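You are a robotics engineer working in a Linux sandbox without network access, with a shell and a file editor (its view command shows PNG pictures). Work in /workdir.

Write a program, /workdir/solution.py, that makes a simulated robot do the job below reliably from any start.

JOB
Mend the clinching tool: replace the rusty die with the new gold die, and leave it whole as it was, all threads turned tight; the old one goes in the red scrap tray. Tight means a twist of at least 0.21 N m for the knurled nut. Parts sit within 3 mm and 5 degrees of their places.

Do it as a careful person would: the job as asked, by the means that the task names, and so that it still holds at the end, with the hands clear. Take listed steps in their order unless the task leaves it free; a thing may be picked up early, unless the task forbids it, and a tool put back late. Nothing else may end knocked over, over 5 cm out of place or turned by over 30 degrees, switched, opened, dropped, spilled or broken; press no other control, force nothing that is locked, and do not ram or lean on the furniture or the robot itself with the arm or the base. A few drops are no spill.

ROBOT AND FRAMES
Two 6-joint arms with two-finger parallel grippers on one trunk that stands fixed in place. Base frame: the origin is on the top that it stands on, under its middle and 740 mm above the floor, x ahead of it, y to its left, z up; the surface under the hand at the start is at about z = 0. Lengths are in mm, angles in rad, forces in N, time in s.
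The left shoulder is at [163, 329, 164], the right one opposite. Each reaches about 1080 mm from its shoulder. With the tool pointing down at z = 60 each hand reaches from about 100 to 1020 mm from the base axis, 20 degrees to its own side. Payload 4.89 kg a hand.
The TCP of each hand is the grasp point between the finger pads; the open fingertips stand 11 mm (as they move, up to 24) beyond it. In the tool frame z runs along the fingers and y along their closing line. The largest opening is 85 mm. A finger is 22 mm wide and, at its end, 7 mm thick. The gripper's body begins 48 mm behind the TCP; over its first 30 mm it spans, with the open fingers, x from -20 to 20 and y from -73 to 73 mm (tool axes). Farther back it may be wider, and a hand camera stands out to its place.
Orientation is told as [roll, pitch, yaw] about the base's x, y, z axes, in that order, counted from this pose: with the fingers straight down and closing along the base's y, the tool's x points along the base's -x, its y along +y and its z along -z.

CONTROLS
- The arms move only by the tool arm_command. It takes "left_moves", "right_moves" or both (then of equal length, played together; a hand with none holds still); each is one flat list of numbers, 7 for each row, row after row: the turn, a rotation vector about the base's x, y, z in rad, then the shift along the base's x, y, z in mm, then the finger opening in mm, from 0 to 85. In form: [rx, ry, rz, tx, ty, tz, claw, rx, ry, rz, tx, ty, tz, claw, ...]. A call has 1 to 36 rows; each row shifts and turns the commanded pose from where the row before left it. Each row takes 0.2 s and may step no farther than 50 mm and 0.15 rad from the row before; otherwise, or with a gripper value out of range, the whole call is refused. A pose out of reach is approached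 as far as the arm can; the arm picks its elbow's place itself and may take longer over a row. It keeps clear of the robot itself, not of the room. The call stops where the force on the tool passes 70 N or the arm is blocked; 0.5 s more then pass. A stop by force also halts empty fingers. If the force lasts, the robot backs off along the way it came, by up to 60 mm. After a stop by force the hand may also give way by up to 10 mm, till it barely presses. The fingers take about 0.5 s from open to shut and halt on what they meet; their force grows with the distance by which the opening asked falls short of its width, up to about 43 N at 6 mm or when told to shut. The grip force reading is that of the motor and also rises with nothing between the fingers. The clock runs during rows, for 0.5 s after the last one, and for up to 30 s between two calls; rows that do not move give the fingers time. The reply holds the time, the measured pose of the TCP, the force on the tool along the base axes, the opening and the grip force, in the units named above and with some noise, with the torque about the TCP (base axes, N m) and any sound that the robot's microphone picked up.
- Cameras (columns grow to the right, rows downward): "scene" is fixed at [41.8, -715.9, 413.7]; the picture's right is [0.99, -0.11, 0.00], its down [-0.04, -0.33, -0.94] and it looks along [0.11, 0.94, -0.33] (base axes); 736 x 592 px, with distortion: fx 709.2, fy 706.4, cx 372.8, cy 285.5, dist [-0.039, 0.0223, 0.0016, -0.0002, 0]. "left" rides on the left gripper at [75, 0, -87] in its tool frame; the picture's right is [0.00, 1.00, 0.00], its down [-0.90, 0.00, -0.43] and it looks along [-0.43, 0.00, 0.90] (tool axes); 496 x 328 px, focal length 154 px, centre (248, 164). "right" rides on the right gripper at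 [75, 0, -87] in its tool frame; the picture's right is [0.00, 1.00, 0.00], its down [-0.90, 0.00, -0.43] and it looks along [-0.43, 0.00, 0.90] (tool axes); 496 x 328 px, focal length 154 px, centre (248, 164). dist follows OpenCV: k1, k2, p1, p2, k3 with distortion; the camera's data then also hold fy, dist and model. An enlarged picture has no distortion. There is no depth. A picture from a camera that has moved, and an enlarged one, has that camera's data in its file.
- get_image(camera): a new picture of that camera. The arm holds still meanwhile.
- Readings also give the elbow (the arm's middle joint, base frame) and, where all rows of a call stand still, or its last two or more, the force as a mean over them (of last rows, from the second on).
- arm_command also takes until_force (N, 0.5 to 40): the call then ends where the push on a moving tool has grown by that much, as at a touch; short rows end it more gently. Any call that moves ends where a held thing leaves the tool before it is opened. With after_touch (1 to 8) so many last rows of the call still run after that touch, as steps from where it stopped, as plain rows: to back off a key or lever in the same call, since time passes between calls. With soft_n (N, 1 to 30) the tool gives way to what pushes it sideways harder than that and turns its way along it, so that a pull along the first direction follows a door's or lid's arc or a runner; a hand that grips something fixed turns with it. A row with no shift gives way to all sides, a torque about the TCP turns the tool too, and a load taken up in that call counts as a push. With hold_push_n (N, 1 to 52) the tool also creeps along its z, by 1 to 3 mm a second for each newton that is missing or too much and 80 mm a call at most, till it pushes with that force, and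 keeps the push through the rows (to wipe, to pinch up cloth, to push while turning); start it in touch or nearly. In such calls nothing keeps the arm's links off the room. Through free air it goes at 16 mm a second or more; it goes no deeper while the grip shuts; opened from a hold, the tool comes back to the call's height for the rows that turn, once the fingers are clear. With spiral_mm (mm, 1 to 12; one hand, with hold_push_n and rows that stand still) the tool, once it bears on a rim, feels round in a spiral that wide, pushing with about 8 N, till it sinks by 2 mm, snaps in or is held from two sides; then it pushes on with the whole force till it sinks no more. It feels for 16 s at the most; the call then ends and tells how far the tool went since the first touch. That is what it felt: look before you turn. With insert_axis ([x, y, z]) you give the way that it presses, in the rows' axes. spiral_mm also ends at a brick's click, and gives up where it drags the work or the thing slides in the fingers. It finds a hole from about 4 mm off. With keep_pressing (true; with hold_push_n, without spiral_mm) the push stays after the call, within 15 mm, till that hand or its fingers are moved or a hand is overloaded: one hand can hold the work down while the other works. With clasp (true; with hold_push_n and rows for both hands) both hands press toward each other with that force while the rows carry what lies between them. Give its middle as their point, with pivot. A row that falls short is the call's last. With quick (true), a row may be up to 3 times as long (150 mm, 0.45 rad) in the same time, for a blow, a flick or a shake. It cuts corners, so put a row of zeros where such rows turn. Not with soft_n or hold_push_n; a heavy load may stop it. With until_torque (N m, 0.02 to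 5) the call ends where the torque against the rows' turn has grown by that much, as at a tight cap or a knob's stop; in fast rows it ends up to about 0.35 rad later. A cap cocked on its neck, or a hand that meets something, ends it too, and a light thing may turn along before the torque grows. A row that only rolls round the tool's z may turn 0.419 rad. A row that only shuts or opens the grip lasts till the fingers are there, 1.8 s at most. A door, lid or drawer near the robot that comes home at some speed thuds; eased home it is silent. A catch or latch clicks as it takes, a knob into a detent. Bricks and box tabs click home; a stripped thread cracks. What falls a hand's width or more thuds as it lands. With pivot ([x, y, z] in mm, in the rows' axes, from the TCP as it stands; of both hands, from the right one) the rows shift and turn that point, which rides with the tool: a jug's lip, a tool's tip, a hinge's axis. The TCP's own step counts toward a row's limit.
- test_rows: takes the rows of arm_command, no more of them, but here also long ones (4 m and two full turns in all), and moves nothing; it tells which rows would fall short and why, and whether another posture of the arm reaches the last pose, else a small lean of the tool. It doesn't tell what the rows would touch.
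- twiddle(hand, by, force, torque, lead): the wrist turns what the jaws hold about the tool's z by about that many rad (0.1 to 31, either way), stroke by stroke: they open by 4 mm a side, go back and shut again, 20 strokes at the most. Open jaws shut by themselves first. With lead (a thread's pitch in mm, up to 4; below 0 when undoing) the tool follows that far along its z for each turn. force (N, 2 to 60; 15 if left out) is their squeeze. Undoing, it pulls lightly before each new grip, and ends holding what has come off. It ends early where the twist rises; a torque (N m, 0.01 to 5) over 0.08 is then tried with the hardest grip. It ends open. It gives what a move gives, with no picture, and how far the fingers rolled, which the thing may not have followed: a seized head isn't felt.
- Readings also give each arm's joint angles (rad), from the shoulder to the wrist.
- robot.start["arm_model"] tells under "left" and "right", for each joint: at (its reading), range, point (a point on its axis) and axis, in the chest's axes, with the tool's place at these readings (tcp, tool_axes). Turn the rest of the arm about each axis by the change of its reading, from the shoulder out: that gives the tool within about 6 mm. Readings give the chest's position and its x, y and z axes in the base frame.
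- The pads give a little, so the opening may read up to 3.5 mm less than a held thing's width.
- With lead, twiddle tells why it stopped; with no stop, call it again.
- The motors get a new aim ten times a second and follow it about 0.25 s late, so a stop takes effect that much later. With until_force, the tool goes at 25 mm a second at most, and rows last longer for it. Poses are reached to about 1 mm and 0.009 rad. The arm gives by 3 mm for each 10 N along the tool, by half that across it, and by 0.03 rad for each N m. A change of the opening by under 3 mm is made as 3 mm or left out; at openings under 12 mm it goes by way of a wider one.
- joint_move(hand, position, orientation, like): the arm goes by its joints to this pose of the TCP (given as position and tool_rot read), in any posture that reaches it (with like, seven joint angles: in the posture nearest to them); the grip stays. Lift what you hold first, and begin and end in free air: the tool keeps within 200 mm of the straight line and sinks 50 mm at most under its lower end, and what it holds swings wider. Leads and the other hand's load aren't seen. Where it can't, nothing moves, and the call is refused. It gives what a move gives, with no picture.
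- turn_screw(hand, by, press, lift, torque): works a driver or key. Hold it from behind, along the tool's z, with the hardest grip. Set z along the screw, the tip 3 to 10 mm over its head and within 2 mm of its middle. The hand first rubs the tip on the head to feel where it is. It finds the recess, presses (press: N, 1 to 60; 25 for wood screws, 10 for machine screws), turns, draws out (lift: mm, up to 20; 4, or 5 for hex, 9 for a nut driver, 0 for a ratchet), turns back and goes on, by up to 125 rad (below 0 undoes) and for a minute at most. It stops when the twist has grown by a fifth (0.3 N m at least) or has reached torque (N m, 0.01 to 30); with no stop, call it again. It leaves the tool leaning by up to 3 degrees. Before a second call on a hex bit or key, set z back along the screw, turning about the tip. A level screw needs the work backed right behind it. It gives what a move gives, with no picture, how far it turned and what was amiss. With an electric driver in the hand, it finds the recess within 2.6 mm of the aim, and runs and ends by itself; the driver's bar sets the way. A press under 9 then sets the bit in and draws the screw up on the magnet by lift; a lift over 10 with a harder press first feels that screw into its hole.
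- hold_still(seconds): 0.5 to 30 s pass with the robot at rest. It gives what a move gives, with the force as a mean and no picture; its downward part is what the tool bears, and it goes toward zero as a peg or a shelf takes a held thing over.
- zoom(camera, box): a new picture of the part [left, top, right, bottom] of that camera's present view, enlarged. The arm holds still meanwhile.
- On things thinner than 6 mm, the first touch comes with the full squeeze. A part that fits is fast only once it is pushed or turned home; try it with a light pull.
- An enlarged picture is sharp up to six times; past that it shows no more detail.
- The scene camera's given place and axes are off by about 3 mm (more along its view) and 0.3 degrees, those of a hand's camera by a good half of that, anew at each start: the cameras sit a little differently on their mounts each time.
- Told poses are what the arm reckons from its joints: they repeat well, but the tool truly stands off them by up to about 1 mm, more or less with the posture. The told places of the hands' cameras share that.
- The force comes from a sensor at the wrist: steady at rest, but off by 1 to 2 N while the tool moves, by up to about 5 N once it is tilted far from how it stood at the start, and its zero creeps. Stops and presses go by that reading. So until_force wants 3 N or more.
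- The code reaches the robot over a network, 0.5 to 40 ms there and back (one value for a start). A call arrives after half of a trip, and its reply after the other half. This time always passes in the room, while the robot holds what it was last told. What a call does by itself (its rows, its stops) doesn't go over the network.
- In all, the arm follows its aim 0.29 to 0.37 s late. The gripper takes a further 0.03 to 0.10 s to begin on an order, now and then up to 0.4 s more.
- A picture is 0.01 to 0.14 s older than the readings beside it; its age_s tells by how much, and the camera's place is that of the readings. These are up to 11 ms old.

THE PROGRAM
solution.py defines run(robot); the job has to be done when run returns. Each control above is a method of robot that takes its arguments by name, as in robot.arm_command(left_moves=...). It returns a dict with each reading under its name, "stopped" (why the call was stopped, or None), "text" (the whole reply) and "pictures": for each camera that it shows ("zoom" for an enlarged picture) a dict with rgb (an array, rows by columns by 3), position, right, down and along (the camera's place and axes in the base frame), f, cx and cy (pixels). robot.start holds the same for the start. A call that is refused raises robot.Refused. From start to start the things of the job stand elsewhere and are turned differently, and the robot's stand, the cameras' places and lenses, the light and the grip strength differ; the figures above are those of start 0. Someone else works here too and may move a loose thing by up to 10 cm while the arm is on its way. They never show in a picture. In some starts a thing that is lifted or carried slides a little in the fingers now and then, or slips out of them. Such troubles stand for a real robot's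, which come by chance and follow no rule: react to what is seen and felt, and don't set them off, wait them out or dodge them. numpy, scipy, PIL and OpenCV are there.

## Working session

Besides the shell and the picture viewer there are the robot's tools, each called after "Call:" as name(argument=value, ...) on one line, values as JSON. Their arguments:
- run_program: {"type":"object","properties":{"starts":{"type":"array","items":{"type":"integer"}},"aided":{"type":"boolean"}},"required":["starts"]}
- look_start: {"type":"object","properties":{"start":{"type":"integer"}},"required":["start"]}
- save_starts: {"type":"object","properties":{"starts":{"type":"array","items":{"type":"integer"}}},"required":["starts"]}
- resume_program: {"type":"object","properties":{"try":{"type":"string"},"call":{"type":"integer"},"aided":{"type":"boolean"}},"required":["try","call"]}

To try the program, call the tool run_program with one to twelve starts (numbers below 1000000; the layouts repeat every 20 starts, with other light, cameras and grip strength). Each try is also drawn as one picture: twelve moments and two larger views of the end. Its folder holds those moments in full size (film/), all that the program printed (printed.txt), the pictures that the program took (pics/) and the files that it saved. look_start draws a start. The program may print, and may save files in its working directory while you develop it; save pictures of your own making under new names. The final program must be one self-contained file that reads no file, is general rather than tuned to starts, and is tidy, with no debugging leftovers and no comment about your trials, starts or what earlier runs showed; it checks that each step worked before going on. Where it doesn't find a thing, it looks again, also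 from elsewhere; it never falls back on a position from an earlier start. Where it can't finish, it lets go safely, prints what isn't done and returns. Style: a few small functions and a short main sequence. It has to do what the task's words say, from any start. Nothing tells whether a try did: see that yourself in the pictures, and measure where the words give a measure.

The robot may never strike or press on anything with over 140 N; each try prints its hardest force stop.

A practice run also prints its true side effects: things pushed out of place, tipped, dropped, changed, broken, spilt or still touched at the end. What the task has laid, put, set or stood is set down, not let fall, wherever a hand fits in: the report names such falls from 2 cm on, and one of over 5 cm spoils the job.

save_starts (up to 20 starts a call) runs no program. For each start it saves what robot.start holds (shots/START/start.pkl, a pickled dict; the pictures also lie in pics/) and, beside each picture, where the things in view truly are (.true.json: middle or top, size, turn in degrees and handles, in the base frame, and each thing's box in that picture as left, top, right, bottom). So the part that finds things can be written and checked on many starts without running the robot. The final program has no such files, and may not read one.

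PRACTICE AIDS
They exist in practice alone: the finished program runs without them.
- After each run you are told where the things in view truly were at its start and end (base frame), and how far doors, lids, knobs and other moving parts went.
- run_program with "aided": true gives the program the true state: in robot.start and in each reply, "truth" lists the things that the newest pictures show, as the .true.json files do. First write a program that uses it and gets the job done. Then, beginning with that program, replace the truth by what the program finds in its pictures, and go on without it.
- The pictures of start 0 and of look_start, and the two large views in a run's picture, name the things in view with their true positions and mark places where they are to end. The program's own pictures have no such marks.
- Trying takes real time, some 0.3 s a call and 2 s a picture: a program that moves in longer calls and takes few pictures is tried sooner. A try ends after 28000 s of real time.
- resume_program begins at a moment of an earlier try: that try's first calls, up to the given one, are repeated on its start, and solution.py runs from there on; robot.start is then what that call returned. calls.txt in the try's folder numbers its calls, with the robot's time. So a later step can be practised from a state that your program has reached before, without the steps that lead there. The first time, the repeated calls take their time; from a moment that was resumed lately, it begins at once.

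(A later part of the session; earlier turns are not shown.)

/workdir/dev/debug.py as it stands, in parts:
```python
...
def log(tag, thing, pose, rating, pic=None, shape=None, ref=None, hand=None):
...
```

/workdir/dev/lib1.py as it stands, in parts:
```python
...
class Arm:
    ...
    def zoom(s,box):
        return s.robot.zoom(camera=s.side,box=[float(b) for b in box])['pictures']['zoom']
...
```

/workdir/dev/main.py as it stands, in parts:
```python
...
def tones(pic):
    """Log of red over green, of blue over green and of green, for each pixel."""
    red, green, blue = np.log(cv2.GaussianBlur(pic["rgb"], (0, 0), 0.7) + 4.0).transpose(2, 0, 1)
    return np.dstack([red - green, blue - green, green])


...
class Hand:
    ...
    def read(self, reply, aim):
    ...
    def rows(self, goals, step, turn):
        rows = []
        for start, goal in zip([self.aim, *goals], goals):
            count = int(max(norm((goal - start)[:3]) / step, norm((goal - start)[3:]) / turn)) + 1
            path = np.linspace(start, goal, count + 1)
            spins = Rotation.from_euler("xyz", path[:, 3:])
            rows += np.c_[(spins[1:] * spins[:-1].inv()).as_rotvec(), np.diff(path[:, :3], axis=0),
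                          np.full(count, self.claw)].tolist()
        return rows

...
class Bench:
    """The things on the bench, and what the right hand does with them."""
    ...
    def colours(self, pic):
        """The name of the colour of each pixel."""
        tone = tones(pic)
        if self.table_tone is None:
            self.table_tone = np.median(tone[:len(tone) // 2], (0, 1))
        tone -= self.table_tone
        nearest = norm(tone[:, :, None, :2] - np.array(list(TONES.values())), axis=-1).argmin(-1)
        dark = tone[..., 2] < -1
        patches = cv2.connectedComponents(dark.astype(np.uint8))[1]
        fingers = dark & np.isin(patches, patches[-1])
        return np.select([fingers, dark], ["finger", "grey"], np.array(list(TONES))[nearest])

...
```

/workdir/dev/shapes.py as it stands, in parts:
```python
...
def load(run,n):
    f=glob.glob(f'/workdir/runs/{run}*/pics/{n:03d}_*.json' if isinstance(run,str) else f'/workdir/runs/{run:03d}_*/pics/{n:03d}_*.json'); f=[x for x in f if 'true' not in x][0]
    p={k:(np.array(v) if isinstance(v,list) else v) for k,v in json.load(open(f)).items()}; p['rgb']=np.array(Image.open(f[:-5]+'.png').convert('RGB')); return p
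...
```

```bash
cd /workdir; cat dev/debug.py; cat dev/build.py; cat dev/x_drop.py; cat dev/t7.py; cat dev/lg.sh; ls runs | tail -30; ls shots
```

```text
# ================= development wrapper =================
import pickle as _pk, traceback as _tb
from PIL import Image as _Im
np.set_printoptions(precision=2, suppress=True, linewidth=200)
class _Spy:
    def __init__(s, robot):
        s._r = robot; s.start = robot.start; s.Refused = robot.Refused; s.last = robot.start; s.t = 0; s.n = 0; s.truth = []; s.stop = None; s.seen = {}
    def __getattr__(s, k):
        f = getattr(s._r, k)
        def g(**kw):
            r = f(**kw); s.n += 1
            if k != 'test_rows':
                s.last = r; s.t = r.get('t', s.t)
            if k == 'arm_command':
                s.stop = r['stopped']
                ex = [l for l in r['text'].split('\n') if l and not l.startswith(('left_', 'right_', 'chest', 't:', 'left joints', 'right joints', 'truth', 'head pan')) and 'as much as was asked' not in l]
                if ex: note('  !', [e[:170] for e in ex])
            if r.get('truth'): s.truth = r['truth']
            return r
        return g
SPY = None
_LOG = open('log.txt', 'w')
def note(*a):
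    print(f'[{SPY.t:.0f}s #{SPY.n}]', *[round(x, 2) if isinstance(x, float) else str(x).replace('np.float64','') for x in a], file=_LOG, flush=True)
_NAMES = {'tool': 'guide bridge', 'bridge': 'guide bridge', 'sleeve': 'red spring sleeve', 'first nut': 'knurled nut', 'second nut': 'knurled nut', 'scrap tray': 'red scrap tray'}
def log(tag, thing, pose, rating, pic=None, shape=None, ref=None, hand=None):
    c = [t for t in SPY.truth if t['name'] == _NAMES.get(thing.name, thing.name) and 'centre' in t]
    c = sorted(c, key=lambda t: norm(np.array(t['centre'][:2]) - pose[:2, 3]))[:1]
    tr = [(t['centre'][:2], t['foot_top_z'][0], t['yaw'], t['tilt']) for t in c]
    d = ''
    if ref is not None:
        R = np.eye(3) if hand is None else hand[:3, :3]
        d = f'd {(pose[:3, 3] - ref[:3, 3]) @ R} rot {Rotation.from_matrix(pose[:3, :3] @ ref[:3, :3].T).as_rotvec() @ R}'
    note(tag, thing.name, pose[:3, 3].round(1), f'yaw {np.degrees(heading(pose)):.1f}', f'tilt {np.degrees(tilt(pose)):.0f}' if tilt(pose) > .02 else '', f'r {rating:.2f}', d, *tr)
    if pic is not None:
        im = np.ascontiguousarray(pic['rgb']).copy()
        pts, _ = outline(shape or thing.shape, apply(inv(pose), pic['position']))
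        for u, v in project(pic, apply(pose, pts)): cv2.circle(im, (int((u - .5) * 16), int((v - .5) * 16)), 14, (0, 255, 0), -1, cv2.LINE_AA, 4)
        cv2.putText(im, f'{SPY.n} {tag} {thing.name} {rating:.2f}', (4, 18), 0, .6, (255, 255, 0), 2)
        _Im.fromarray(im).save(f'o{SPY.n:04d}.jpg', quality=85)
        _pk.dump(dict(pic={k: v for k, v in pic.items() if isinstance(k, str)}, pose=pose, ref=ref, hand=hand, name=thing.name, tag=tag, truth=tr), open(f'o{SPY.n:04d}.pkl', 'wb'))
def state(tag, hand, goal=None):
    note(tag, 'at', hand.at[:3].round(1), f'yaw {hand.at[5]:.2f}', '' if goal is None else f'off {(hand.at - goal)[:3].round(1)}', 'w', hand.width, 'F', hand.force, 'T', hand.twist, 'STOP' if SPY.stop else '')
_run = run
def run(robot):
    global SPY
    SPY = _Spy(robot)
    try:
        _run(SPY)
    except Exception:
        note(_tb.format_exc()); print(_tb.format_exc()[-400:])
    note('END')
def dump(bench, part, spot, pics):
    _pk.dump(dict(name=part.name, spot=spot, pics=[{k: v for k, v in p.items() if isinstance(k, str)} for p in pics], poses={t.name: t.pose for t in bench.things}, truth=SPY.truth, tone=bench.table_tone), open(f'e{SPY.n:04d}.pkl', 'wb'))
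import sys,re
s=open('/workdir/dev/main.py').read()
if sys.argv[1]=='dev': s+=open('/workdir/dev/debug.py').read()+''.join(open('/workdir/dev/'+f).read() for f in sys.argv[2:])
else: s=''.join(l for l in s.splitlines(True) if not l.rstrip().endswith('#D'))
compile(s,'solution.py','exec'); open('/workdir/solution.py','w').write(s)

# dev only: opens the fingers at a random row of some carries, to exercise the recovery
_P = 0.45
_B = []
_init = Bench.__init__
def _i(self, robot):
    _init(self, robot); _B.append(self)
    _B.append(np.random.default_rng(int(np.asarray(robot.start['pictures']['right']['rgb']).sum()) % 100000 + _SEED))
Bench.__init__ = _i
_S = dict(due=None, count={}, step=0)
_rise, _travel, _put = Bench.rise, Bench.travel, Bench.put
def _pp(self, place):
    key = (self.held.name, self.old_die.place is self.scrap)
    if _S['count'].get(key, 0) < 1 and _B[1].random() < _P:
        _S['count'][key] = 1; _S['due'] = _B[1].random()
    _S['count'].setdefault(key, 1)
    try: _put(self, place)
    finally: _S['due'] = None
Bench.put = _pp
_rows = Hand.rows
_move = Hand.move
def _mv(self, *goals, **kw):
    if _S['due'] is None or len(goals) < 3 or not _B[0].held: return _move(self, *goals, **kw)
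    rows = self.rows(goals, kw.get('step', 40), 0.14)
    k = int(_S['due'] * min(len(rows) - 1, 16)); _S['due'] = None
    rows = rows[:k + 3]
    for r in rows[k:]: r[6] = _B[0].held.size[1] + 8
    self.robot.arm_command(right_moves=sum(rows, []))
    self.read(self.robot.arm_command(right_moves=[0] * 7), None)
    note('DROP', _B[0].held.name, 'row', k, 'at', self.at[:3])
    return False
Hand.move = _mv
_SEED = 0
# offline re-run of examine on dumps: t7.py files...
import main as M, pickle, sys, numpy as np, time
from main import *
np.set_printoptions(precision=1,suppress=True)
M.note=lambda *a,**k:None; M.dump=M.note
N={'bridge': 'guide bridge', 'sleeve': 'red spring sleeve', 'first nut': 'knurled nut', 'second nut': 'knurled nut'}
class R: pass
r=R(); r.start=pickle.load(open('/workdir/shots/0/start.pkl','rb'))
for f in sys.argv[1:]:
    e=pickle.load(open(f,'rb')); b=Bench(r)
    if not e['pics']: continue
    for t in b.things: t.pose=e['poses'][t.name]
    part=[t for t in b.things if t.name==e['name']][0]
    if e.get('tone') is not None: b.table_tone=e['tone']
    else:
        import glob,os
        p=pickle.load(open(sorted(glob.glob(os.path.dirname(f)+'/o*.pkl'))[0],'rb'))['pic']; b.colours(p)
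    b.look_round=lambda *a:e['pics']
    out=[]
    M.log=lambda tag,th,pose,rating,*a,**k: out.append(f"{apply(pose,th.middle)} tilt {np.degrees(tilt(pose)):.0f} r {rating:.2f}")
    t=time.time(); ok=b.examine(part,e['spot'])
    tr=sorted([(t['centre'],t['tilt']) for t in e['truth'] if t['name']==N.get(part.name,part.name)],key=lambda c:norm(np.array(c[0][:2])-e['spot'][:2]))[:1]
    print(f[-22:],part.name,ok,out,tr,round(time.time()-t),flush=True)
#!/bin/bash
# lg.sh RUN START N : the troubled part of a log
f=$(ls -d /workdir/runs/$(printf %03d $1)_start$2)/log.txt
grep -E "DROP|TROUBLE|examine|blobs|pick .* lean ([1-3]|0\.[6-9])|!|felt|Trace|Error" $f | grep -v "torque grew" | sed -E 's/ +/ /g; s/\[ /[/g; s/array//g; s/right hand out of reach, approached as far as the arm can/OOR/; s/the commanded pose is now the measured one//' | cut -c1-${4:-170} | head -${3:-30}
013_start25
014_start22
014_start25
014_start30
014_start33
015_start20
015_start21
015_start23
015_start24
015_start26
015_start27
015_start28
015_start29
015_start31
015_start32
015_start34
015_start35
016_start20
017_start40
017_start41
017_start47
017_start49
017_start50
017_start52
017_start55
017_start56
017_start57
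017_start58
017_start59
018_start40
0
1
10
11
12
13
14
15
16
17
18
19
2
3
4
5
6
7
8
9
```

View /workdir/start0/pics/000_scene.png

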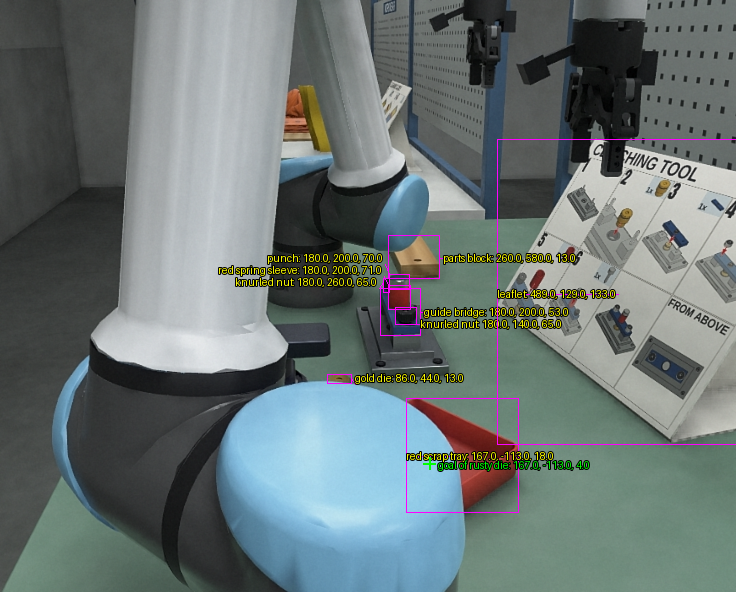

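```bash
cd /workdir; python3 - <<'E'
import json,glob,pickle
for s in range(20):
    T={}
    for f in glob.glob(f'shots/{s}/pics/*.true.json'):
        d=json.load(open(f))
        for t in (d if isinstance(d,list) else d.get('things',d)):
            if 'centre' in t: T[t['name']]=t
    st=pickle.load(open(f'shots/{s}/start.pkl','rb'))
    g=lambda n:(f"({T[n]['centre'][0]:.0f},{T[n]['centre'][1]:.0f};{T[n]['yaw']:.0f})" if n in T else '-')
    print(s,'tool',g('guide bridge'),'gold',g('gold die'),'tray',g('red scrap tray'),'block',g('parts block'),'leaf',g('leaflet'),'L',[round(x) for x in st['left_position']],'R',[round(x) for x in st['right_position']])
E
cat runs/017_start59/log.txt | head; ls runs/017_start59 runs/017_start59/film
```

```text
0 tool (180,200;-90) gold (86,44;-21) tray (167,-113;-52) block (260,580;-90) leaf (489,129;-80) L [382, 583, 340] R [383, 63, 281]
1 tool (280,50;-90) gold (391,78;-149) tray (332,-213;-122) block (360,430;-90) leaf (589,-23;-80) L [624, 348, 355] R [544, -138, 315]
2 tool (280,50;-90) gold (176,104;-127) tray (418,-339;-53) block (360,430;-90) leaf (483,50;-87) L [531, 179, 315] R [525, -196, 331]
3 tool (280,100;-90) gold - tray (260,-182;-97) block (360,480;-90) leaf (540,62;-104) L [533, 403, 360] R [551, -104, 293]
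4 tool (280,0;-90) gold (198,280;21) tray (285,-351;-91) block (360,380;-90) leaf (575,-41;-101) L [616, 251, 338] R [517, -220, 348]
5 tool (280,150;-90) gold (365,273;-151) tray - block (360,530;-90) leaf (518,129;-89) L [455, 438, 353] R [387, 28, 372]
6 tool (280,150;-90) gold (421,174;-71) tray (297,-169;-103) block (360,530;-90) leaf (570,28;-87) L [448, 462, 292] R [475, 13, 299]
7 tool (230,150;-90) gold (308,302;-117) tray (329,-191;-81) block (310,530;-90) leaf (530,225;-78) L [410, 535, 383] R [561, -6, 316]
8 tool (280,100;-90) gold (219,260;77) tray (276,-143;-53) block (360,480;-90) leaf (561,209;-78) L [457, 493, 369] R [560, -28, 317]
9 tool (230,100;-90) gold - tray - block (310,480;-90) leaf (454,65;-85) L [459, 497, 322] R [561, -4, 308]
10 tool (180,100;-90) gold (15,276;-108) tray - block (260,480;-90) leaf (375,109;-88) L [388, 480, 293] R [513, -282, 293]
11 tool (230,100;-90) gold (144,238;-143) tray - block (310,480;-90) leaf (433,108;-81) L [464, 315, 380] R [559, -45, 283]
12 tool (180,150;-90) gold (262,165;-153) tray - block (260,530;-90) leaf (487,115;-86) L [532, 585, 313] R [385, 49, 362]
13 tool (180,0;-90) gold (201,142;90) tray (283,-321;-64) block - leaf (457,64;-77) L [552, 227, 333] R [560, -372, 333]
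14 tool (280,0;-90) gold (289,242;-129) tray - block (360,380;-90) leaf (538,-137;-91) L [617, 339, 306] R [528, -189, 369]
15 tool (230,100;-90) gold (109,105;163) tray - block (310,480;-90) leaf (439,134;-84) L [636, 495, 281] R [556, -78, 316]
16 tool (180,150;-90) gold (222,324;35) tray (240,-129;-95) block - leaf (468,184;-102) L [542, 574, 371] R [383, 63, 299]
17 tool (280,100;-90) gold (182,241;-57) tray - block (360,480;-90) leaf (580,-11;-95) L [533, 440, 362] R [556, -76, 331]
18 tool (280,0;-90) gold (150,268;33) tray (332,-264;-123) block (360,380;-90) leaf (568,-106;-86) L [502, 250, 295] R [524, -200, 374]
19 tool (180,0;-90) gold (192,170;-16) tray (378,-346;-105) block (260,380;-90) leaf (399,40;-98) L [529, 188, 275] R [516, -219, 357]
[0s #0] ===== move the left arm aside
[2s #1]   ! ['stops so far: 1, the hardest at 70 N', 'stopped in row 10 (left hand): the force on the tool passed its limit at 70 N (the readings are from after the stop); the commanded pose is now the measured one']
[3s #2]   ! ['stops so far: 1, the hardest at 70 N']
[4s #3]   ! ['stops so far: 1, the hardest at 70 N']
[4s #3] END
runs/017_start59:
calls.txt
film
film.png
log.txt
pics
printed.txt
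solution.py

runs/017_start59/film:
00_0s.png
01_0s.png
02_0s.png
03_0s.png
04_0s.png
05_0s.png
06_4s.png
07_4s.png
08_4s.png
09_4s.png
10_4s.png
11_4s.png
```

```bash
cd /workdir; ls runs/01[57]_*/e*.pkl | wc -l; for s in 57 58; do echo == $s; dev/lg.sh 17 $s 60 150; done; grep -h "stopped" runs/01[3-7]_*/log.txt | sed -E 's/.*stopped in row [0-9]+//; s/[0-9.]+/N/g' | cut -c1-110 | sort | uniq -c
```

```text
223
== 57
[19s #6] blobs gold die []
[19s #6] blobs gold die [(([181., 243.]), 65)]
[50s #22] DROP punch row 8 at [325. 268.9 104.9]
[52s #24] TROUBLE the punch slipped
[56s #27] blobs punch [(([318., -209.]), 16), (([323., 298.]), 46), (([744., 356.]), 111)]
[67s #63] examine punch [319.3 329.9 5.1] yaw -85.7 tilt 78 r 0.56 ([323.0, 303.0], -14.0, -167.0, 78)
[205s #151] DROP first nut row 3 at [208.2 76.6 78.8]
[208s #153] TROUBLE the first nut slipped
[212s #156] blobs first nut [(([261., -228.]), 103)]
[222s #162] examine first nut [255. -208.2 38. ] yaw -114.2 tilt 101 r 0.32 ([-34.0, -124.0], -2.0, 40.0, 90)
[222s #162] examine first nut [255. -208.2 38. ] yaw -114.2 tilt 101 r 0.32 ([-34.0, -124.0], -2.0, 40.0, 90)
[241s #168] examine first nut [223.8 68.3 20.4] yaw 0.2 tilt 82 r 0.47 ([280.0, 160.0], 56.0, -90.0, 0)
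[241s #168] examine first nut [224. 72.2 19.1] yaw 0.2 tilt 82 r 0.54 ([280.0, 160.0], 56.0, -90.0, 0)
[260s #175] TROUBLE the first nut or its place is out of reach
[263s #178] blobs first nut [(([266., -226.]), 112)]
[274s #184] examine first nut [230.9 -255.9 46.9] yaw -28.8 tilt 91 r 0.29 ([-34.0, -124.0], -2.0, 40.0, 90)
[274s #184] examine first nut [310. -217.7 41.1] yaw 65.5 tilt 120 r 0.32 ([-34.0, -124.0], -2.0, 40.0, 90)
[292s #190] examine first nut [244.2 96.6 30. ] yaw -7.7 tilt 79 r 0.46 ([280.0, 160.0], 56.0, -90.0, 0)
[292s #190] examine first nut [244.2 96.6 30. ] yaw -7.7 tilt 79 r 0.46 ([280.0, 160.0], 56.0, -90.0, 0)
[304s #193] pick first nut lean 1.57 at [252. 96.91 91.19 -0. -0.19 0.02]
[304s #194] TROUBLE the first nut is not where it should be
[306s #197] blobs first nut []
[316s #203] examine first nut [262. 113.8 35.3] yaw -8.2 tilt 94 r 0.38 ([280.0, 160.0], 56.0, -90.0, 0)
[316s #203] examine first nut [261.8 64.5 26.9] yaw 36.6 tilt 90 r 0.39 ([280.0, 160.0], 56.0, -90.0, 0)
[327s #206] blobs first nut [(([-33., -124.]), 22), (([331., -310.]), 23)]
[339s #212] examine first nut [317.9 -266.6 46. ] yaw -20.3 tilt 87 r 0.31 ([-34.0, -124.0], -2.0, 40.0, 90)
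[339s #212] examine first nut [334.1 -276.8 9.8] yaw -18.9 tilt 97 r 0.32 ([-34.0, -124.0], -2.0, 40.0, 90)
[357s #218] examine first nut [-28.3 -131.2 15.1] yaw -57.7 tilt 91 r 0.82 ([-34.0, -124.0], -2.0, 40.0, 90)
[367s #233] pick first nut lean 1.57 at [-35.42 -122.6 52.2 0. 0. 2.27]
[388s #254] blobs first nut [(([295., -212.]), 66), (([407., 25.]), 33), (([744., 635.]), 92)]
[400s #292] examine first nut [342.6 -254.8 14.6] yaw -19.7 tilt 97 r 0.44 ([407.0, 24.0], -5.0, 0.0, 90)
[400s #292] examine first nut [318.3 -239.6 32. ] yaw -31.8 tilt 62 r 0.44 ([407.0, 24.0], -5.0, 0.0, 90)
[410s #296] TROUBLE the first nut is not where it should be
[414s #299] blobs first nut [(([276., -193.]), 5), (([408., 28.]), 65)]
[425s #305] examine first nut [406.8 15.3 14.8] yaw -94.4 tilt 91 r 0.82 ([407.0, 24.0], -5.0, 0.0, 90)
[440s #313] TROUBLE the fingers did not get the first nut
[444s #316] blobs first nut [(([298., -215.]), 62), (([406., 26.]), 32), (([745., 596.]), 103)]
[456s #354] examine first nut [336.3 -244.7 37.4] yaw -29.6 tilt 105 r 0.36 ([407.0, 24.0], -5.0, 0.0, 90)
[456s #354] examine first nut [336.1 -245.5 34.8] yaw -15.6 tilt 110 r 0.38 ([407.0, 24.0], -5.0, 0.0, 90)
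[474s #360] examine first nut [406.9 15.5 14.3] yaw 86.2 tilt 90 r 0.81 ([407.0, 24.0], -5.0, 0.0, 90)
[488s #368] TROUBLE the fingers did not get the first nut
[493s #371] blobs first nut [(([299., -215.]), 54), (([407., 25.]), 30)]
[503s #377] examine first nut [315.4 -231.9 15.7] yaw -114.2 tilt 107 r 0.36 ([407.0, 24.0], -5.0, 0.0, 90)
[503s #377] examine first nut [318.4 -240. 31.9] yaw -32.0 tilt 65 r 0.41 ([407.0, 24.0], -5.0, 0.0, 90)
[521s #383] examine first nut [406.7 15.4 14.4] yaw -86.1 tilt 91 r 0.81 ([407.0, 24.0], -5.0, 0.0, 90)
[536s #391] TROUBLE the fingers did not get the first nut
[540s #394] blobs first nut [(([407., 26.]), 29)]
[550s #400] examine first nut [406.8 15.3 14.2] yaw -93.8 tilt 90 r 0.83 ([407.0, 24.0], -5.0, 0.0, 90)
[669s #470] DROP second nut row 0 at [312.4 163.4 110.6]
[671s #472] TROUBLE the second nut slipped
[675s #475] blobs second nut [(([728., -576.]), 72), (([744., 333.]), 35)]
[686s #478] ! ['stops so far: 1, the hardest at 70 N', 'stopped in row 11 (right hand): the force on the tool passed its limit at 70 N (the readings a
[687s #479] ! ['stops so far: 2, the hardest at 70 N', 'stopped in row 4 (right hand): the force on the tool passed its limit at 70 N (the readings ar
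[689s #480] ! ['stops so far: 3, the hardest at 70 N', 'stopped in row 4 (right hand): the force on the tool passed its limit at 70 N (the readings ar
[689s #480] TROUBLE the hand is blocked
[697s #482] ! ['stops so far: 3, the hardest at 70 N']
[699s #483] ! ['stops so far: 3, the hardest at 70 N']
[699s #484] blobs second nut [(([733., -574.]), 57), (([744., 343.]), 22)]
[707s #486] ! ['stops so far: 3, the hardest at 70 N']
[710s #487] ! ['stops so far: 4, the hardest at 74 N', 'stopped in row 10 (right hand): the force on the tool passed its limit at 74 N (the readings a
== 58
[21s #6] blobs gold die []
[21s #6] blobs gold die [(([150., 272.]), 33)]
[309s #177] DROP bridge row 4 at [203. 64.3 71.3]
[312s #179] TROUBLE the bridge slipped
[316s #182] blobs bridge [(([169., 34.]), 533), (([746., 251.]), 20)]
[327s #188] examine bridge [168.9 34. 0.4] yaw 97.8 tilt 2 r 0.85 ([168.0, 33.0], 0.0, -82.0, 0)
[637s #389] DROP sleeve row 7 at [280.1 0.3 104.2]
[650s #394] ! ['the right tool went since the first touch: [0.9, -1.3, -1.0]', 'stopped in row 1 (right hand): it sank and bears again, or is held fro
[650s #394] felt at [281.4 6.2 99.9] yaw 1.58 off [1.7 -2.8 11.8] w 28.4 F [0.1 -0.4 1.5] T -0.02 STOP
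[651s #395] TROUBLE the sleeve did not go into its place
[665s #402] ! ['the right tool went since the first touch: [1.4, -3.9, -4.4]', 'stopped in row 1 (right hand): it sank and bears again, or is held fro
[665s #402] felt at [281.7 4.3 99.5] yaw 1.57 off [1.4 -3. 4.2] w 28.4 F [-0.7 1.1 1.1] T -0.01 STOP
[666s #403] TROUBLE the sleeve did not go into its place
[688s #424] DROP punch row 4 at [333.1 204.7 79.4]
[691s #426] TROUBLE the punch slipped
[695s #429] blobs punch [(([349., 253.]), 48), (([531., 370.]), 8), (([747., 258.]), 57)]
[701s #446] ! ['stops so far: 1, the hardest at 87 N', 'stopped in row 23 (right hand): the force on the tool passed its limit at 87 N (the readings a
[702s #447] ! ['stops so far: 2, the hardest at 89 N', 'stopped in row 4 (right hand): the force on the tool passed its limit at 89 N (the readings ar
[704s #448] ! ['stops so far: 3, the hardest at 89 N', 'stopped in row 4 (right hand): the force on the tool passed its limit at 86 N (the readings ar
[704s #448] TROUBLE the hand is blocked
[709s #450] ! ['stops so far: 3, the hardest at 89 N']
[709s #451] blobs punch [(([350., -207.]), 108), (([349., 254.]), 44), (([413., -286.]), 6)]
[715s #453] ! ['stops so far: 3, the hardest at 89 N']
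[721s #456] ! ['stops so far: 3, the hardest at 89 N']
[721s #457] examine punch [355.4 -202.8 29.6] yaw -42.8 tilt 71 r 0.24 ([349.0, 255.0], -14.0, -52.0, 78)
[721s #457] examine punch [373.2 -235.1 75.9] yaw -179.8 tilt 151 r 0.31 ([349.0, 255.0], -14.0, -52.0, 78)
[739s #459] ! ['stops so far: 3, the hardest at 89 N']
[745s #462] ! ['stops so far: 3, the hardest at 89 N']
[745s #463] examine punch [361.5 279.9 6.3] yaw -111.1 tilt 79 r 0.48 ([349.0, 255.0], -14.0, -52.0, 78)
[745s #463] examine punch [361.5 279.9 6.3] yaw -111.1 tilt 79 r 0.48 ([349.0, 255.0], -14.0, -52.0, 78)
[759s #466] ! ['stops so far: 3, the hardest at 89 N']
[759s #466] pick punch lean 0.7 at [336.54 233.21 55.83 -0. 0.66 -2.06]
[760s #468] ! ['stops so far: 3, the hardest at 89 N']
[762s #469] ! ['stops so far: 3, the hardest at 89 N']
[763s #470] ! ['stops so far: 3, the hardest at 89 N']
[766s #471] ! ['stops so far: 3, the hardest at 89 N']
[773s #474] ! ['stops so far: 3, the hardest at 89 N']
[774s #477] ! ['stops so far: 3, the hardest at 89 N']
[777s #478] ! ['stops so far: 3, the hardest at 89 N']
[778s #479] ! ['stops so far: 3, the hardest at 89 N']
[780s #480] ! ['stops so far: 3, the hardest at 89 N']
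[783s #484] ! ['stops so far: 3, the hardest at 89 N']
[784s #486] ! ['stops so far: 3, the hardest at 89 N']
[785s #487] ! ['stops so far: 3, the hardest at 89 N']
[786s #488] ! ['stops so far: 3, the hardest at 89 N']
[789s #489] ! ['stops so far: 3, the hardest at 89 N']
[794s #492] ! ['stops so far: 3, the hardest at 89 N']
[795s #494] ! ['stops so far: 3, the hardest at 89 N']
[798s #495] ! ['stops so far: 3, the hardest at 89 N']
[799s #496] ! ['stops so far: 3, the hardest at 89 N']
[801s #497] ! ['stops so far: 3, the hardest at 89 N']
[802s #499] ! ['stops so far: 3, the hardest at 89 N']
[804s #500] ! ['stops so far: 3, the hardest at 89 N']
      1  (left hand): the force on the tool passed its limit at N N (the readings are from after the stop); the comman
      6  (right hand): it sank and bears again, or is held from two sides; the commanded pose is now the measured one'
     42  (right hand): the force on the tool passed its limit at N N (the readings are from after the stop); the comma
      5  (right hand): the held thing left the tool; the commanded pose is now the measured one']
     31  (right hand): the torque grew by the amount asked; the commanded pose is now the measured one']
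```

```bash
cd /workdir; awk -F'[[s]' '$2>=360 && $2<=600' runs/017_start57/log.txt | grep -v "examine\|blobs" | sed -E 's/ +/ /g; s/\[ /[/g' | cut -c1-190
```

```text
[367s #233] pick first nut lean 1.57 at [-35.42 -122.6 52.2 0. 0. 2.27]
[367s #234] measure first nut [-28.3 -131.1 13.8] yaw 45.5 tilt 90 r 0.53 d [-0.09 0.13 0. ] rot [0. -0. 0.01] ([-34.0, -124.0], -2.0, 40.0, 90)
[371s #237] gripped at [-35.6 -122.6 29.3] yaw 2.28 off [-0.1 0.2 -0. ] w 27.2 F [0.2 0. 0.9] T -0.01 
[372s #238] lifted at [-35.6 -122.6 40.7] yaw 2.28 w 27.2 F [0.1 0.1 -0.6] T -0.02 
[379s #246] kept first nut [410.2 14.3 25.2] yaw 0.1 tilt 90 r 0.48 d [-0.8 -0.32 0. ] rot [0. 0. 0.] ([410.0, 24.0], 8.0, 0.0, 90)
[379s #246] slid first nut [410.2 14.1 25.4] yaw -67.0 tilt 91 r 0.48 d [-0.98 -0.26 0.22] rot [-0. 0.01 0. ] ([410.0, 24.0], 8.0, 0.0, 90)
[381s #248] lowered at [410.6 27. 29.5] yaw 1.57 off [-0.1 -0.5 0.2] w 27.2 F [-0.3 0. 1.2] T -0.01 STOP
[384s #251] measure first nut [406.8 15.6 13.8] yaw 90.0 tilt 90 r 0.50 d [-4.17 0.05 0. ] rot [0. 0. -0.] ([407.0, 24.0], -5.0, 0.0, 90)
[410s #295] pick first nut lean 0.0 at [339.16 -249.07 91.21 -0.76 0.87 -1.31]
[410s #296] measure first nut [319.3 -249.5 32. ] yaw -24.9 tilt 62 r 0.11 d [0.96 -9.91 0. ] rot [-0. -0. -0.01] ([407.0, 24.0], -5.0, 0.0, 90)
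[410s #296] TROUBLE the first nut is not where it should be
[414s #299] spot scrap tray [267. -261. 0.] yaw 65.9 r 0.76 ([267.0, -270.0], 0.0, -114.0, 0)
[414s #299] spot fit scrap tray [267. -270.3 0. ] yaw 66.3 r 0.66 ([267.0, -270.0], 0.0, -114.0, 0)
[434s #308] pick first nut lean 0.5 at [406.2 43.47 49.8 -0. 1.07 1.56]
[434s #309] measure first nut [406.7 14.8 13.8] yaw 71.6 tilt 90 r 0.55 d [-0.03 -0.49 0. ] rot [0. 0. -0.] ([407.0, 24.0], -5.0, 0.0, 90)
[438s #311] gripped at [406.6 43.1 25.5] yaw 1.56 off [-0.4 -0.1 3.9] w 42.0 F [-4. -2.5 -2.5] T 0.47 STOP
[440s #313] TROUBLE the fingers did not get the first nut
[483s #363] pick first nut lean 0.5 at [406.44 43.9 49.74 0. 1.07 1.58]
[483s #364] measure first nut [406.7 14.6 13.8] yaw 44.7 tilt 90 r 0.54 d [-0.13 -0.91 0. ] rot [-0. 0. -0.01] ([407.0, 24.0], -5.0, 0.0, 90)
[486s #366] gripped at [406.1 43.3 24.8] yaw 1.58 off [-0.5 0.3 3.2] w 42.0 F [-3.7 -2.2 -1.5] T 0.43 STOP
[488s #368] TROUBLE the fingers did not get the first nut
[531s #386] pick first nut lean 0.5 at [407.04 44.02 49.83 -0. 1.07 1.56]
[531s #387] measure first nut [406.6 14.8 13.8] yaw 90.2 tilt 90 r 0.56 d [-0.12 -0.61 0. ] rot [-0. 0. 0.] ([407.0, 24.0], -5.0, 0.0, 90)
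[534s #389] gripped at [407.4 43.5 24.8] yaw 1.57 off [0.7 0.3 3.2] w 41.6 F [-3.4 -2.2 -2.3] T 0.37 STOP
[536s #391] TROUBLE the fingers did not get the first nut
[560s #403] pick first nut lean 0.5 at [406.9 43.5 49.74 0. 1.07 1.58]
[560s #404] measure first nut [406.8 14.7 13.8] yaw 107.7 tilt 90 r 0.53 d [0.03 -0.65 0. ] rot [-0. -0. -0.01] ([407.0, 24.0], -5.0, 0.0, 90)
[564s #407] gripped at [407.2 43. 24.9] yaw 1.58 off [0.3 -0.1 3.3] w 28.0 F [-3.2 -1.9 -2.6] T 0.42 
[565s #408] lifted at [407.1 42.8 43. ] yaw 1.58 w 28.0 F [-3.6 -1.7 -4.6] T 0.38 
[570s #412] kept first nut [164.6 99.2 12.1] yaw 89.8 r 0.41 d [0.8 -0.06 -0. ] rot [0. 0. 0.] ([165.0, 99.0], 13.0, -28.0, 0)
[570s #412] slid first nut [164.7 97.6 13.3] yaw 89.8 r 0.64 d [-0.1 -0.15 1.79] rot [0. 0. 0.] ([165.0, 99.0], 13.0, -28.0, 0)
[572s #414] lowered at [164.6 88.8 27.5] yaw 1.56 off [-0.2 -0. 0.7] w 28.0 F [1.5 0.6 2.5] T 0.06 STOP
[574s #417] measure first nut [164.7 99.3 0. ] yaw 90.0 r 0.60 d [-0.33 0.32 0. ] rot [0. 0. 0.] ([165.0, 100.0], 0.0, -28.0, 0)
[574s #417] ===== take off the second nut
[586s #423] undone at [279.6 159.6 86.2] yaw 3.80 w 27.2 F [-2.8 -0.7 1.5] T -0.04 
[597s #428] undone at [279.9 159.7 86.2] yaw 3.79 w 28.0 F [-0.8 3.9 -0.2] T -0.06 
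```

```bash
cd /workdir/dev; cat > t8.py <<'E'
# list dumps with truth distance
import pickle,glob,numpy as np
N={'bridge': 'guide bridge', 'sleeve': 'red spring sleeve', 'first nut': 'knurled nut', 'second nut': 'knurled nut'}
import collections
c=collections.Counter()
for f in sorted(glob.glob('/workdir/runs/01[57]_*/e*.pkl')):
    e=pickle.load(open(f,'rb'))
    if not e['pics']: continue
    tr=[t for t in e['truth'] if t['name']==N.get(e['name'],e['name']) and 'centre' in t]
    oth=[p for n,p in e['poses'].items() if 'nut' in n and n!=e['name'] and p is not None]
    if 'nut' in e['name']: tr=[t for t in tr if all(np.linalg.norm(np.array(t['centre'][:2])-p[:2,3])>8 for p in oth)]
    d=min([np.linalg.norm(np.array(t['centre'][:2])-e['spot'][:2]) for t in tr]+[999])
    c[e['name'],d<50]+=1
    if d<50: print(f[14:],e['name'],round(d),[(t['centre'],t['tilt']) for t in tr][:1])
print(c)
E
python3 t8.py | cut -c1-120
```

```text
015_start20/e0127.pkl punch 0 [([180.0, 200.0, 70.0], 0)]
015_start20/e0252.pkl punch 0 [([180.0, 200.0, 70.0], 0)]
015_start20/e0377.pkl punch 0 [([180.0, 200.0, 70.0], 0)]
015_start20/e0502.pkl punch 0 [([180.0, 200.0, 70.0], 0)]
015_start20/e0627.pkl punch 0 [([180.0, 200.0, 70.0], 0)]
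015_start20/e0752.pkl punch 0 [([180.0, 200.0, 70.0], 0)]
015_start20/e0876.pkl punch 0 [([180.0, 200.0, 70.0], 0)]
015_start20/e0903.pkl punch 34 [([180.0, 200.0, 70.0], 0)]
015_start20/e0959.pkl punch 0 [([180.0, 200.0, 70.0], 0)]
015_start20/e1084.pkl punch 0 [([180.0, 200.0, 70.0], 0)]
015_start29/e0254.pkl gold die 1 [([176.0, 283.0, 14.0], 90)]
015_start29/e0316.pkl bridge 28 [([100.0, 121.0, 9.0], 180)]
015_start29/e0532.pkl sleeve 1 [([10.0, 151.0, 15.0], 0)]
015_start35/e0038.pkl punch 5 [([310.0, 248.0, 10.0], 78)]
017_start40/e0126.pkl punch 0 [([180.0, 200.0, 70.0], 0)]
017_start40/e0235.pkl punch 0 [([180.0, 200.0, 70.0], 0)]
017_start40/e0350.pkl punch 0 [([180.0, 200.0, 70.0], 0)]
017_start40/e0459.pkl punch 0 [([180.0, 200.0, 70.0], 0)]
017_start40/e0574.pkl punch 0 [([180.0, 200.0, 70.0], 0)]
017_start40/e0695.pkl punch 0 [([180.0, 200.0, 70.0], 0)]
017_start40/e0804.pkl punch 0 [([180.0, 200.0, 70.0], 0)]
017_start40/e0919.pkl punch 0 [([180.0, 200.0, 70.0], 0)]
017_start40/e1034.pkl punch 0 [([180.0, 200.0, 70.0], 0)]
017_start40/e1166.pkl punch 0 [([180.0, 200.0, 70.0], 0)]
017_start40/e1304.pkl punch 0 [([180.0, 200.0, 70.0], 0)]
017_start40/e1413.pkl punch 0 [([180.0, 200.0, 70.0], 0)]
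017_start40/e1551.pkl punch 0 [([180.0, 200.0, 70.0], 0)]
017_start41/e0203.pkl rusty die 26 [([338.0, -190.0, 18.0], 90)]
017_start41/e0226.pkl gold die 3 [([361.0, 66.0, 14.0], 72)]
017_start41/e0284.pkl bridge 3 [([199.0, -51.0, 9.0], 0)]
017_start41/e0298.pkl bridge 2 [([196.0, -49.0, 9.0], 0)]
017_start41/e0315.pkl bridge 2 [([196.0, -49.0, 9.0], 0)]
017_start41/e0332.pkl bridge 2 [([196.0, -49.0, 9.0], 0)]
017_start41/e0349.pkl bridge 2 [([196.0, -49.0, 9.0], 0)]
017_start41/e0366.pkl bridge 2 [([196.0, -49.0, 9.0], 0)]
017_start41/e0383.pkl bridge 2 [([196.0, -49.0, 9.0], 0)]
017_start41/e0400.pkl bridge 2 [([196.0, -49.0, 9.0], 0)]
017_start41/e0417.pkl bridge 2 [([196.0, -49.0, 9.0], 0)]
017_start41/e0434.pkl bridge 2 [([196.0, -49.0, 9.0], 0)]
017_start41/e0451.pkl bridge 2 [([196.0, -49.0, 9.0], 0)]
017_start41/e0468.pkl bridge 2 [([196.0, -49.0, 9.0], 0)]
017_start41/e0485.pkl bridge 3 [([196.0, -49.0, 9.0], 0)]
017_start47/e0046.pkl punch 6 [([260.0, 288.0, 10.0], 78)]
017_start47/e0249.pkl second nut 37 [([230.0, 210.0, 72.0], 0)]
017_start47/e0289.pkl bridge 2 [([77.0, 150.0, 9.0], 0)]
017_start49/e0033.pkl punch 16 [([257.0, 218.0, 19.0], 100)]
017_start52/e0051.pkl sleeve 1 [([-8.0, 198.0, 14.0], 90)]
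017_start55/e0035.pkl punch 2 [([302.0, 344.0, 28.0], 180)]
017_start55/e0066.pkl punch 8 [([94.0, 191.0, 10.0], 78)]
017_start55/e0122.pkl sleeve 1 [([146.0, 104.0, 14.0], 90)]
017_start55/e0139.pkl sleeve 2 [([146.0, 104.0, 14.0], 90)]
017_start56/e0051.pkl sleeve 0 [([254.0, 163.0, 15.0], 0)]
017_start56/e0064.pkl sleeve 1 [([317.0, 96.0, 15.0], 0)]
017_start56/e0219.pkl bridge 2 [([137.0, 14.0, 16.0], 27)]
017_start56/e0233.pkl bridge 1 [([135.0, 6.0, 9.0], 0)]
017_start56/e0295.pkl rusty die 34 [([181.0, 151.0, 34.0], 55)]
017_start56/e0312.pkl rusty die 1 [([181.0, 151.0, 34.0], 55)]
017_start56/e0329.pkl rusty die 0 [([181.0, 151.0, 34.0], 55)]
017_start56/e0346.pkl rusty die 1 [([181.0, 151.0, 34.0], 55)]
017_start56/e0363.pkl rusty die 0 [([181.0, 151.0, 34.0], 55)]
017_start56/e0380.pkl rusty die 0 [([181.0, 151.0, 34.0], 55)]
017_start56/e0397.pkl rusty die 1 [([181.0, 151.0, 34.0], 55)]
017_start56/e0414.pkl rusty die 1 [([181.0, 151.0, 34.0], 55)]
017_start56/e0431.pkl rusty die 1 [([181.0, 151.0, 34.0], 55)]
017_start56/e0448.pkl rusty die 1 [([181.0, 151.0, 34.0], 55)]
017_start56/e0465.pkl rusty die 1 [([181.0, 151.0, 34.0], 55)]
017_start56/e0482.pkl rusty die 1 [([181.0, 151.0, 34.0], 55)]
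017_start56/e0499.pkl rusty die 1 [([181.0, 151.0, 34.0], 55)]
017_start57/e0063.pkl punch 5 [([323.0, 303.0, 10.0], 78)]
017_start57/e0218.pkl first nut 1 [([-34.0, -124.0, 14.0], 90)]
017_start57/e0305.pkl first nut 4 [([407.0, 24.0, 14.0], 90)]
017_start57/e0360.pkl first nut 1 [([407.0, 24.0, 14.0], 90)]
017_start57/e0383.pkl first nut 1 [([407.0, 24.0, 14.0], 90)]
017_start57/e0400.pkl first nut 2 [([407.0, 24.0, 14.0], 90)]
017_start58/e0188.pkl bridge 1 [([168.0, 33.0, 9.0], 0)]
017_start58/e0463.pkl punch 1 [([349.0, 255.0, 10.0], 78)]
Counter({('punch', np.False_): 68, ('punch', np.True_): 30, ('first nut', False): 30, ('rusty die', False): 30, ('bridge
```

```bash
cd /workdir/dev; python3 - <<'E'
import re
s=open('main.py').read()
s=s.replace('''    """Log of red over green, of blue over green and of green, for each pixel."""
    red, green, blue = np.log(cv2.GaussianBlur(pic["rgb"], (0, 0), 0.7) + 4.0).transpose(2, 0, 1)
    return np.dstack([red - green, blue - green, green])''','''    """Log of red over green, of blue over green and of the brightest of the three, for each pixel."""
    red, green, blue = logs = np.log(cv2.GaussianBlur(pic["rgb"], (0, 0), 0.7) + 4.0).transpose(2, 0, 1)
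    return np.dstack([red - green, blue - green, logs.max(0)])''')
s=s.replace('''["finger", "grey"], np.array''','''["finger", "black"], np.array''')
s=s.replace("count = int(max(norm((goal - start)[:3]) / step, norm((goal - start)[3:]) / turn)) + 1","count = int(max(norm((goal - start)[:3]) / step, norm((goal - start)[3:], 1) / turn)) + 1")
open('main.py','w').write(s)
E
cat > t9.py <<'E'
import main as M, pickle, sys, numpy as np
from main import *
from PIL import Image
class R: pass
r=R(); r.start=pickle.load(open('/workdir/shots/0/start.pkl','rb'))
C=dict(table=(0,90,0),blue=(0,0,255),grey=(160,160,160),gold=(255,255,0),wood=(200,160,100),red=(255,0,0),rust=(150,60,0),black=(255,0,255),finger=(0,0,0))
rows=[]
for f in sys.argv[1:]:
    e=pickle.load(open('/workdir/runs/'+f+'.pkl','rb')); b=Bench(r); b.table_tone=e['tone']
    row=[]
    for p in e['pics'][:2]:
        n=b.colours(p); im=np.zeros_like(p['rgb'])
        for k,c in C.items(): im[n==k]=c
        row+= [cv2.resize(p['rgb'],(390,258),interpolation=cv2.INTER_AREA),cv2.resize(im,(390,258),interpolation=cv2.INTER_AREA)]
    rows.append(np.hstack(row))
Image.fromarray(np.vstack(rows)).save('/workdir/pics/m.png')
E
python3 t9.py 017_start57/e0218 017_start57/e0168 017_start57/e0292 017_start56/e0312 017_start41/e0203
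```

```text
(no output)
```

View /workdir/pics/m.png

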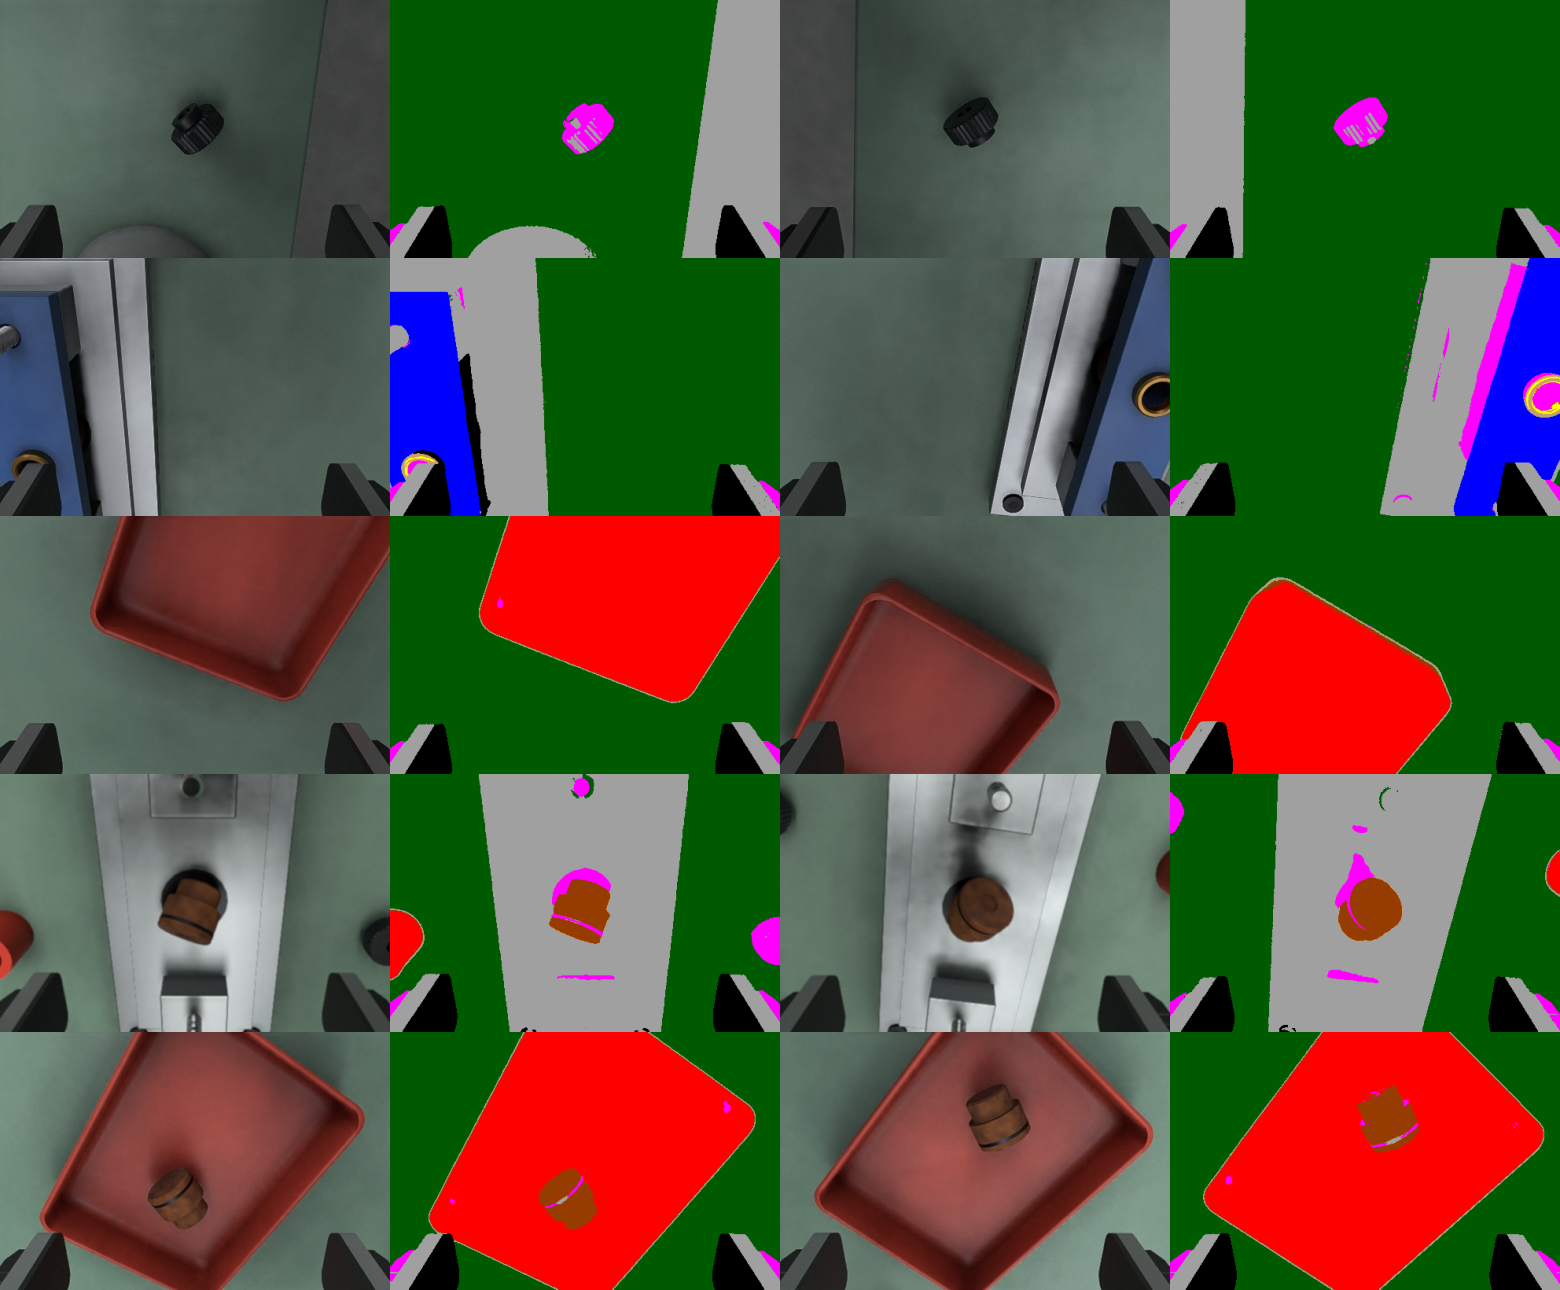

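```bash
cd /workdir; ls runs/017_start57/pics | head -20; ls runs/017_start57/pics | wc -l; grep -n "zoom" runs/017_start57/calls.txt | sed -n '1,12p' | cut -c1-140; cat runs/017_start57/pics/$(ls runs/017_start57/pics | grep json | head -4 | tail -1) | head -c 600; cat dev/t4.py
```

```text
000_left.json
000_left.png
000_right.json
000_right.png
000_scene.json
000_scene.png
006_zoom.json
006_zoom.png
008_zoom.json
008_zoom.png
011_zoom.json
011_zoom.png
014_zoom.json
014_zoom.png
018_zoom.json
018_zoom.png
035_zoom.json
035_zoom.png
069_zoom.json
069_zoom.png
166
4:4 15.7 s zoom
6:6 19.0 s zoom
8:8 26.5 s zoom
10:10 33.5 s zoom
14:14 38.2 s zoom
27:27 55.9 s zoom
60:60 61.0 s zoom
63:63 67.1 s zoom
67:67 73.7 s zoom
75:75 86.5 s zoom
76:76 86.6 s zoom
81:81 92.4 s zoom
{"position": [125.5, 98.9, 438.2], "right": [0.0011, 1.0, 0.0004], "down": [0.9032, -0.0012, 0.4293], "along": [0.4293, -0.0001, -0.9032], "f": 153.5, "cx": 248.0, "cy": 164.0, "age_s": 0.019}import main as M, pickle, glob, json, numpy as np, time
np.set_printoptions(precision=1,suppress=True)
M.log=lambda *a,**k:None; M.note=lambda *a,**k: print('   ',*a)
class R: pass
for d in sorted(glob.glob('/workdir/runs/012_*')):
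    T=json.load(open(d+'/T.json')); r=R(); r.start=pickle.load(open(f'/workdir/shots/{int(d[-2:])%20}/start.pkl','rb'))
    b=M.Bench(r); pics=[pickle.load(open(f'{d}/{n}.pkl','rb')) for n in('sA','sB')]
    pics=[dict(p,**{k:np.array(p[k]) for k in('position','right','down','along')}) for p in pics]
    for th,n in ((b.base,'guide bridge'),(b.leaflet,'leaflet'),(b.block,'parts block'),(b.tray,'red scrap tray')):
        t=time.time(); ok=b.spot(th,pics); P=th.pose
        c=P[:3,3] if th is not b.leaflet else P[:3,3]+96*np.array([np.cos(M.heading(P)),np.sin(M.heading(P)),0])
        print(d[-2:],n,ok,(c-T[n]['centre'])[:2] if n in T else c, round(np.degrees(M.heading(P)),1),round(time.time()-t,1),end=' | ')
    print(); b.note_tool(b.base.pose)
    for p in pics: b.blobs(b.new_die,p); b.blobs(M.Thing('x','grey',(28,28),b.sleeve.shape),p)
    print(T['gold die']['centre'])
```

```bash
cd /workdir/dev; cat > t10.py <<'E'
import main as M, pickle, sys, json, glob, numpy as np
from main import *
from PIL import Image
class R: pass
r=R(); r.start=pickle.load(open('/workdir/shots/0/start.pkl','rb'))
C=dict(table=(0,90,0),blue=(0,0,255),grey=(160,160,160),gold=(255,255,0),wood=(200,160,100),red=(255,0,0),rust=(150,60,0),black=(255,0,255),finger=(0,0,0))
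rows=[]
for a in sys.argv[1:]:
    run,*ks=a.split(':'); b=Bench(r)
    W=[]
    for f in sorted(glob.glob(f'/workdir/runs/{run}/pics/*zoom.json'),key=lambda f:int(f.split('/')[-1].split('_')[0])):
        j=json.load(open(f))
        if j['f']<160 and j['position'][2]>300: W.append(dict(j,rgb=np.array(Image.open(f[:-4]+'png').convert('RGB'))))
    b.colours(W[0]); print(run,len(W))
    for k in ks:
        p=W[int(k)]; n=b.colours(p); im=np.zeros_like(p['rgb'])
        for k,c in C.items(): im[n==k]=c
        rows.append(np.hstack([p['rgb'],im]))
if len(rows)%2: rows.append(0*rows[0])
Image.fromarray(np.vstack([np.hstack(rows[i:i+2]) for i in range(0,len(rows),2)])).save('/workdir/pics/m.png')
E
python3 t10.py 017_start57:0:1:2:5 017_start58:3:4 017_start40:0:1
```

```text
017_start57 25
017_start58 5
017_start40 16
```

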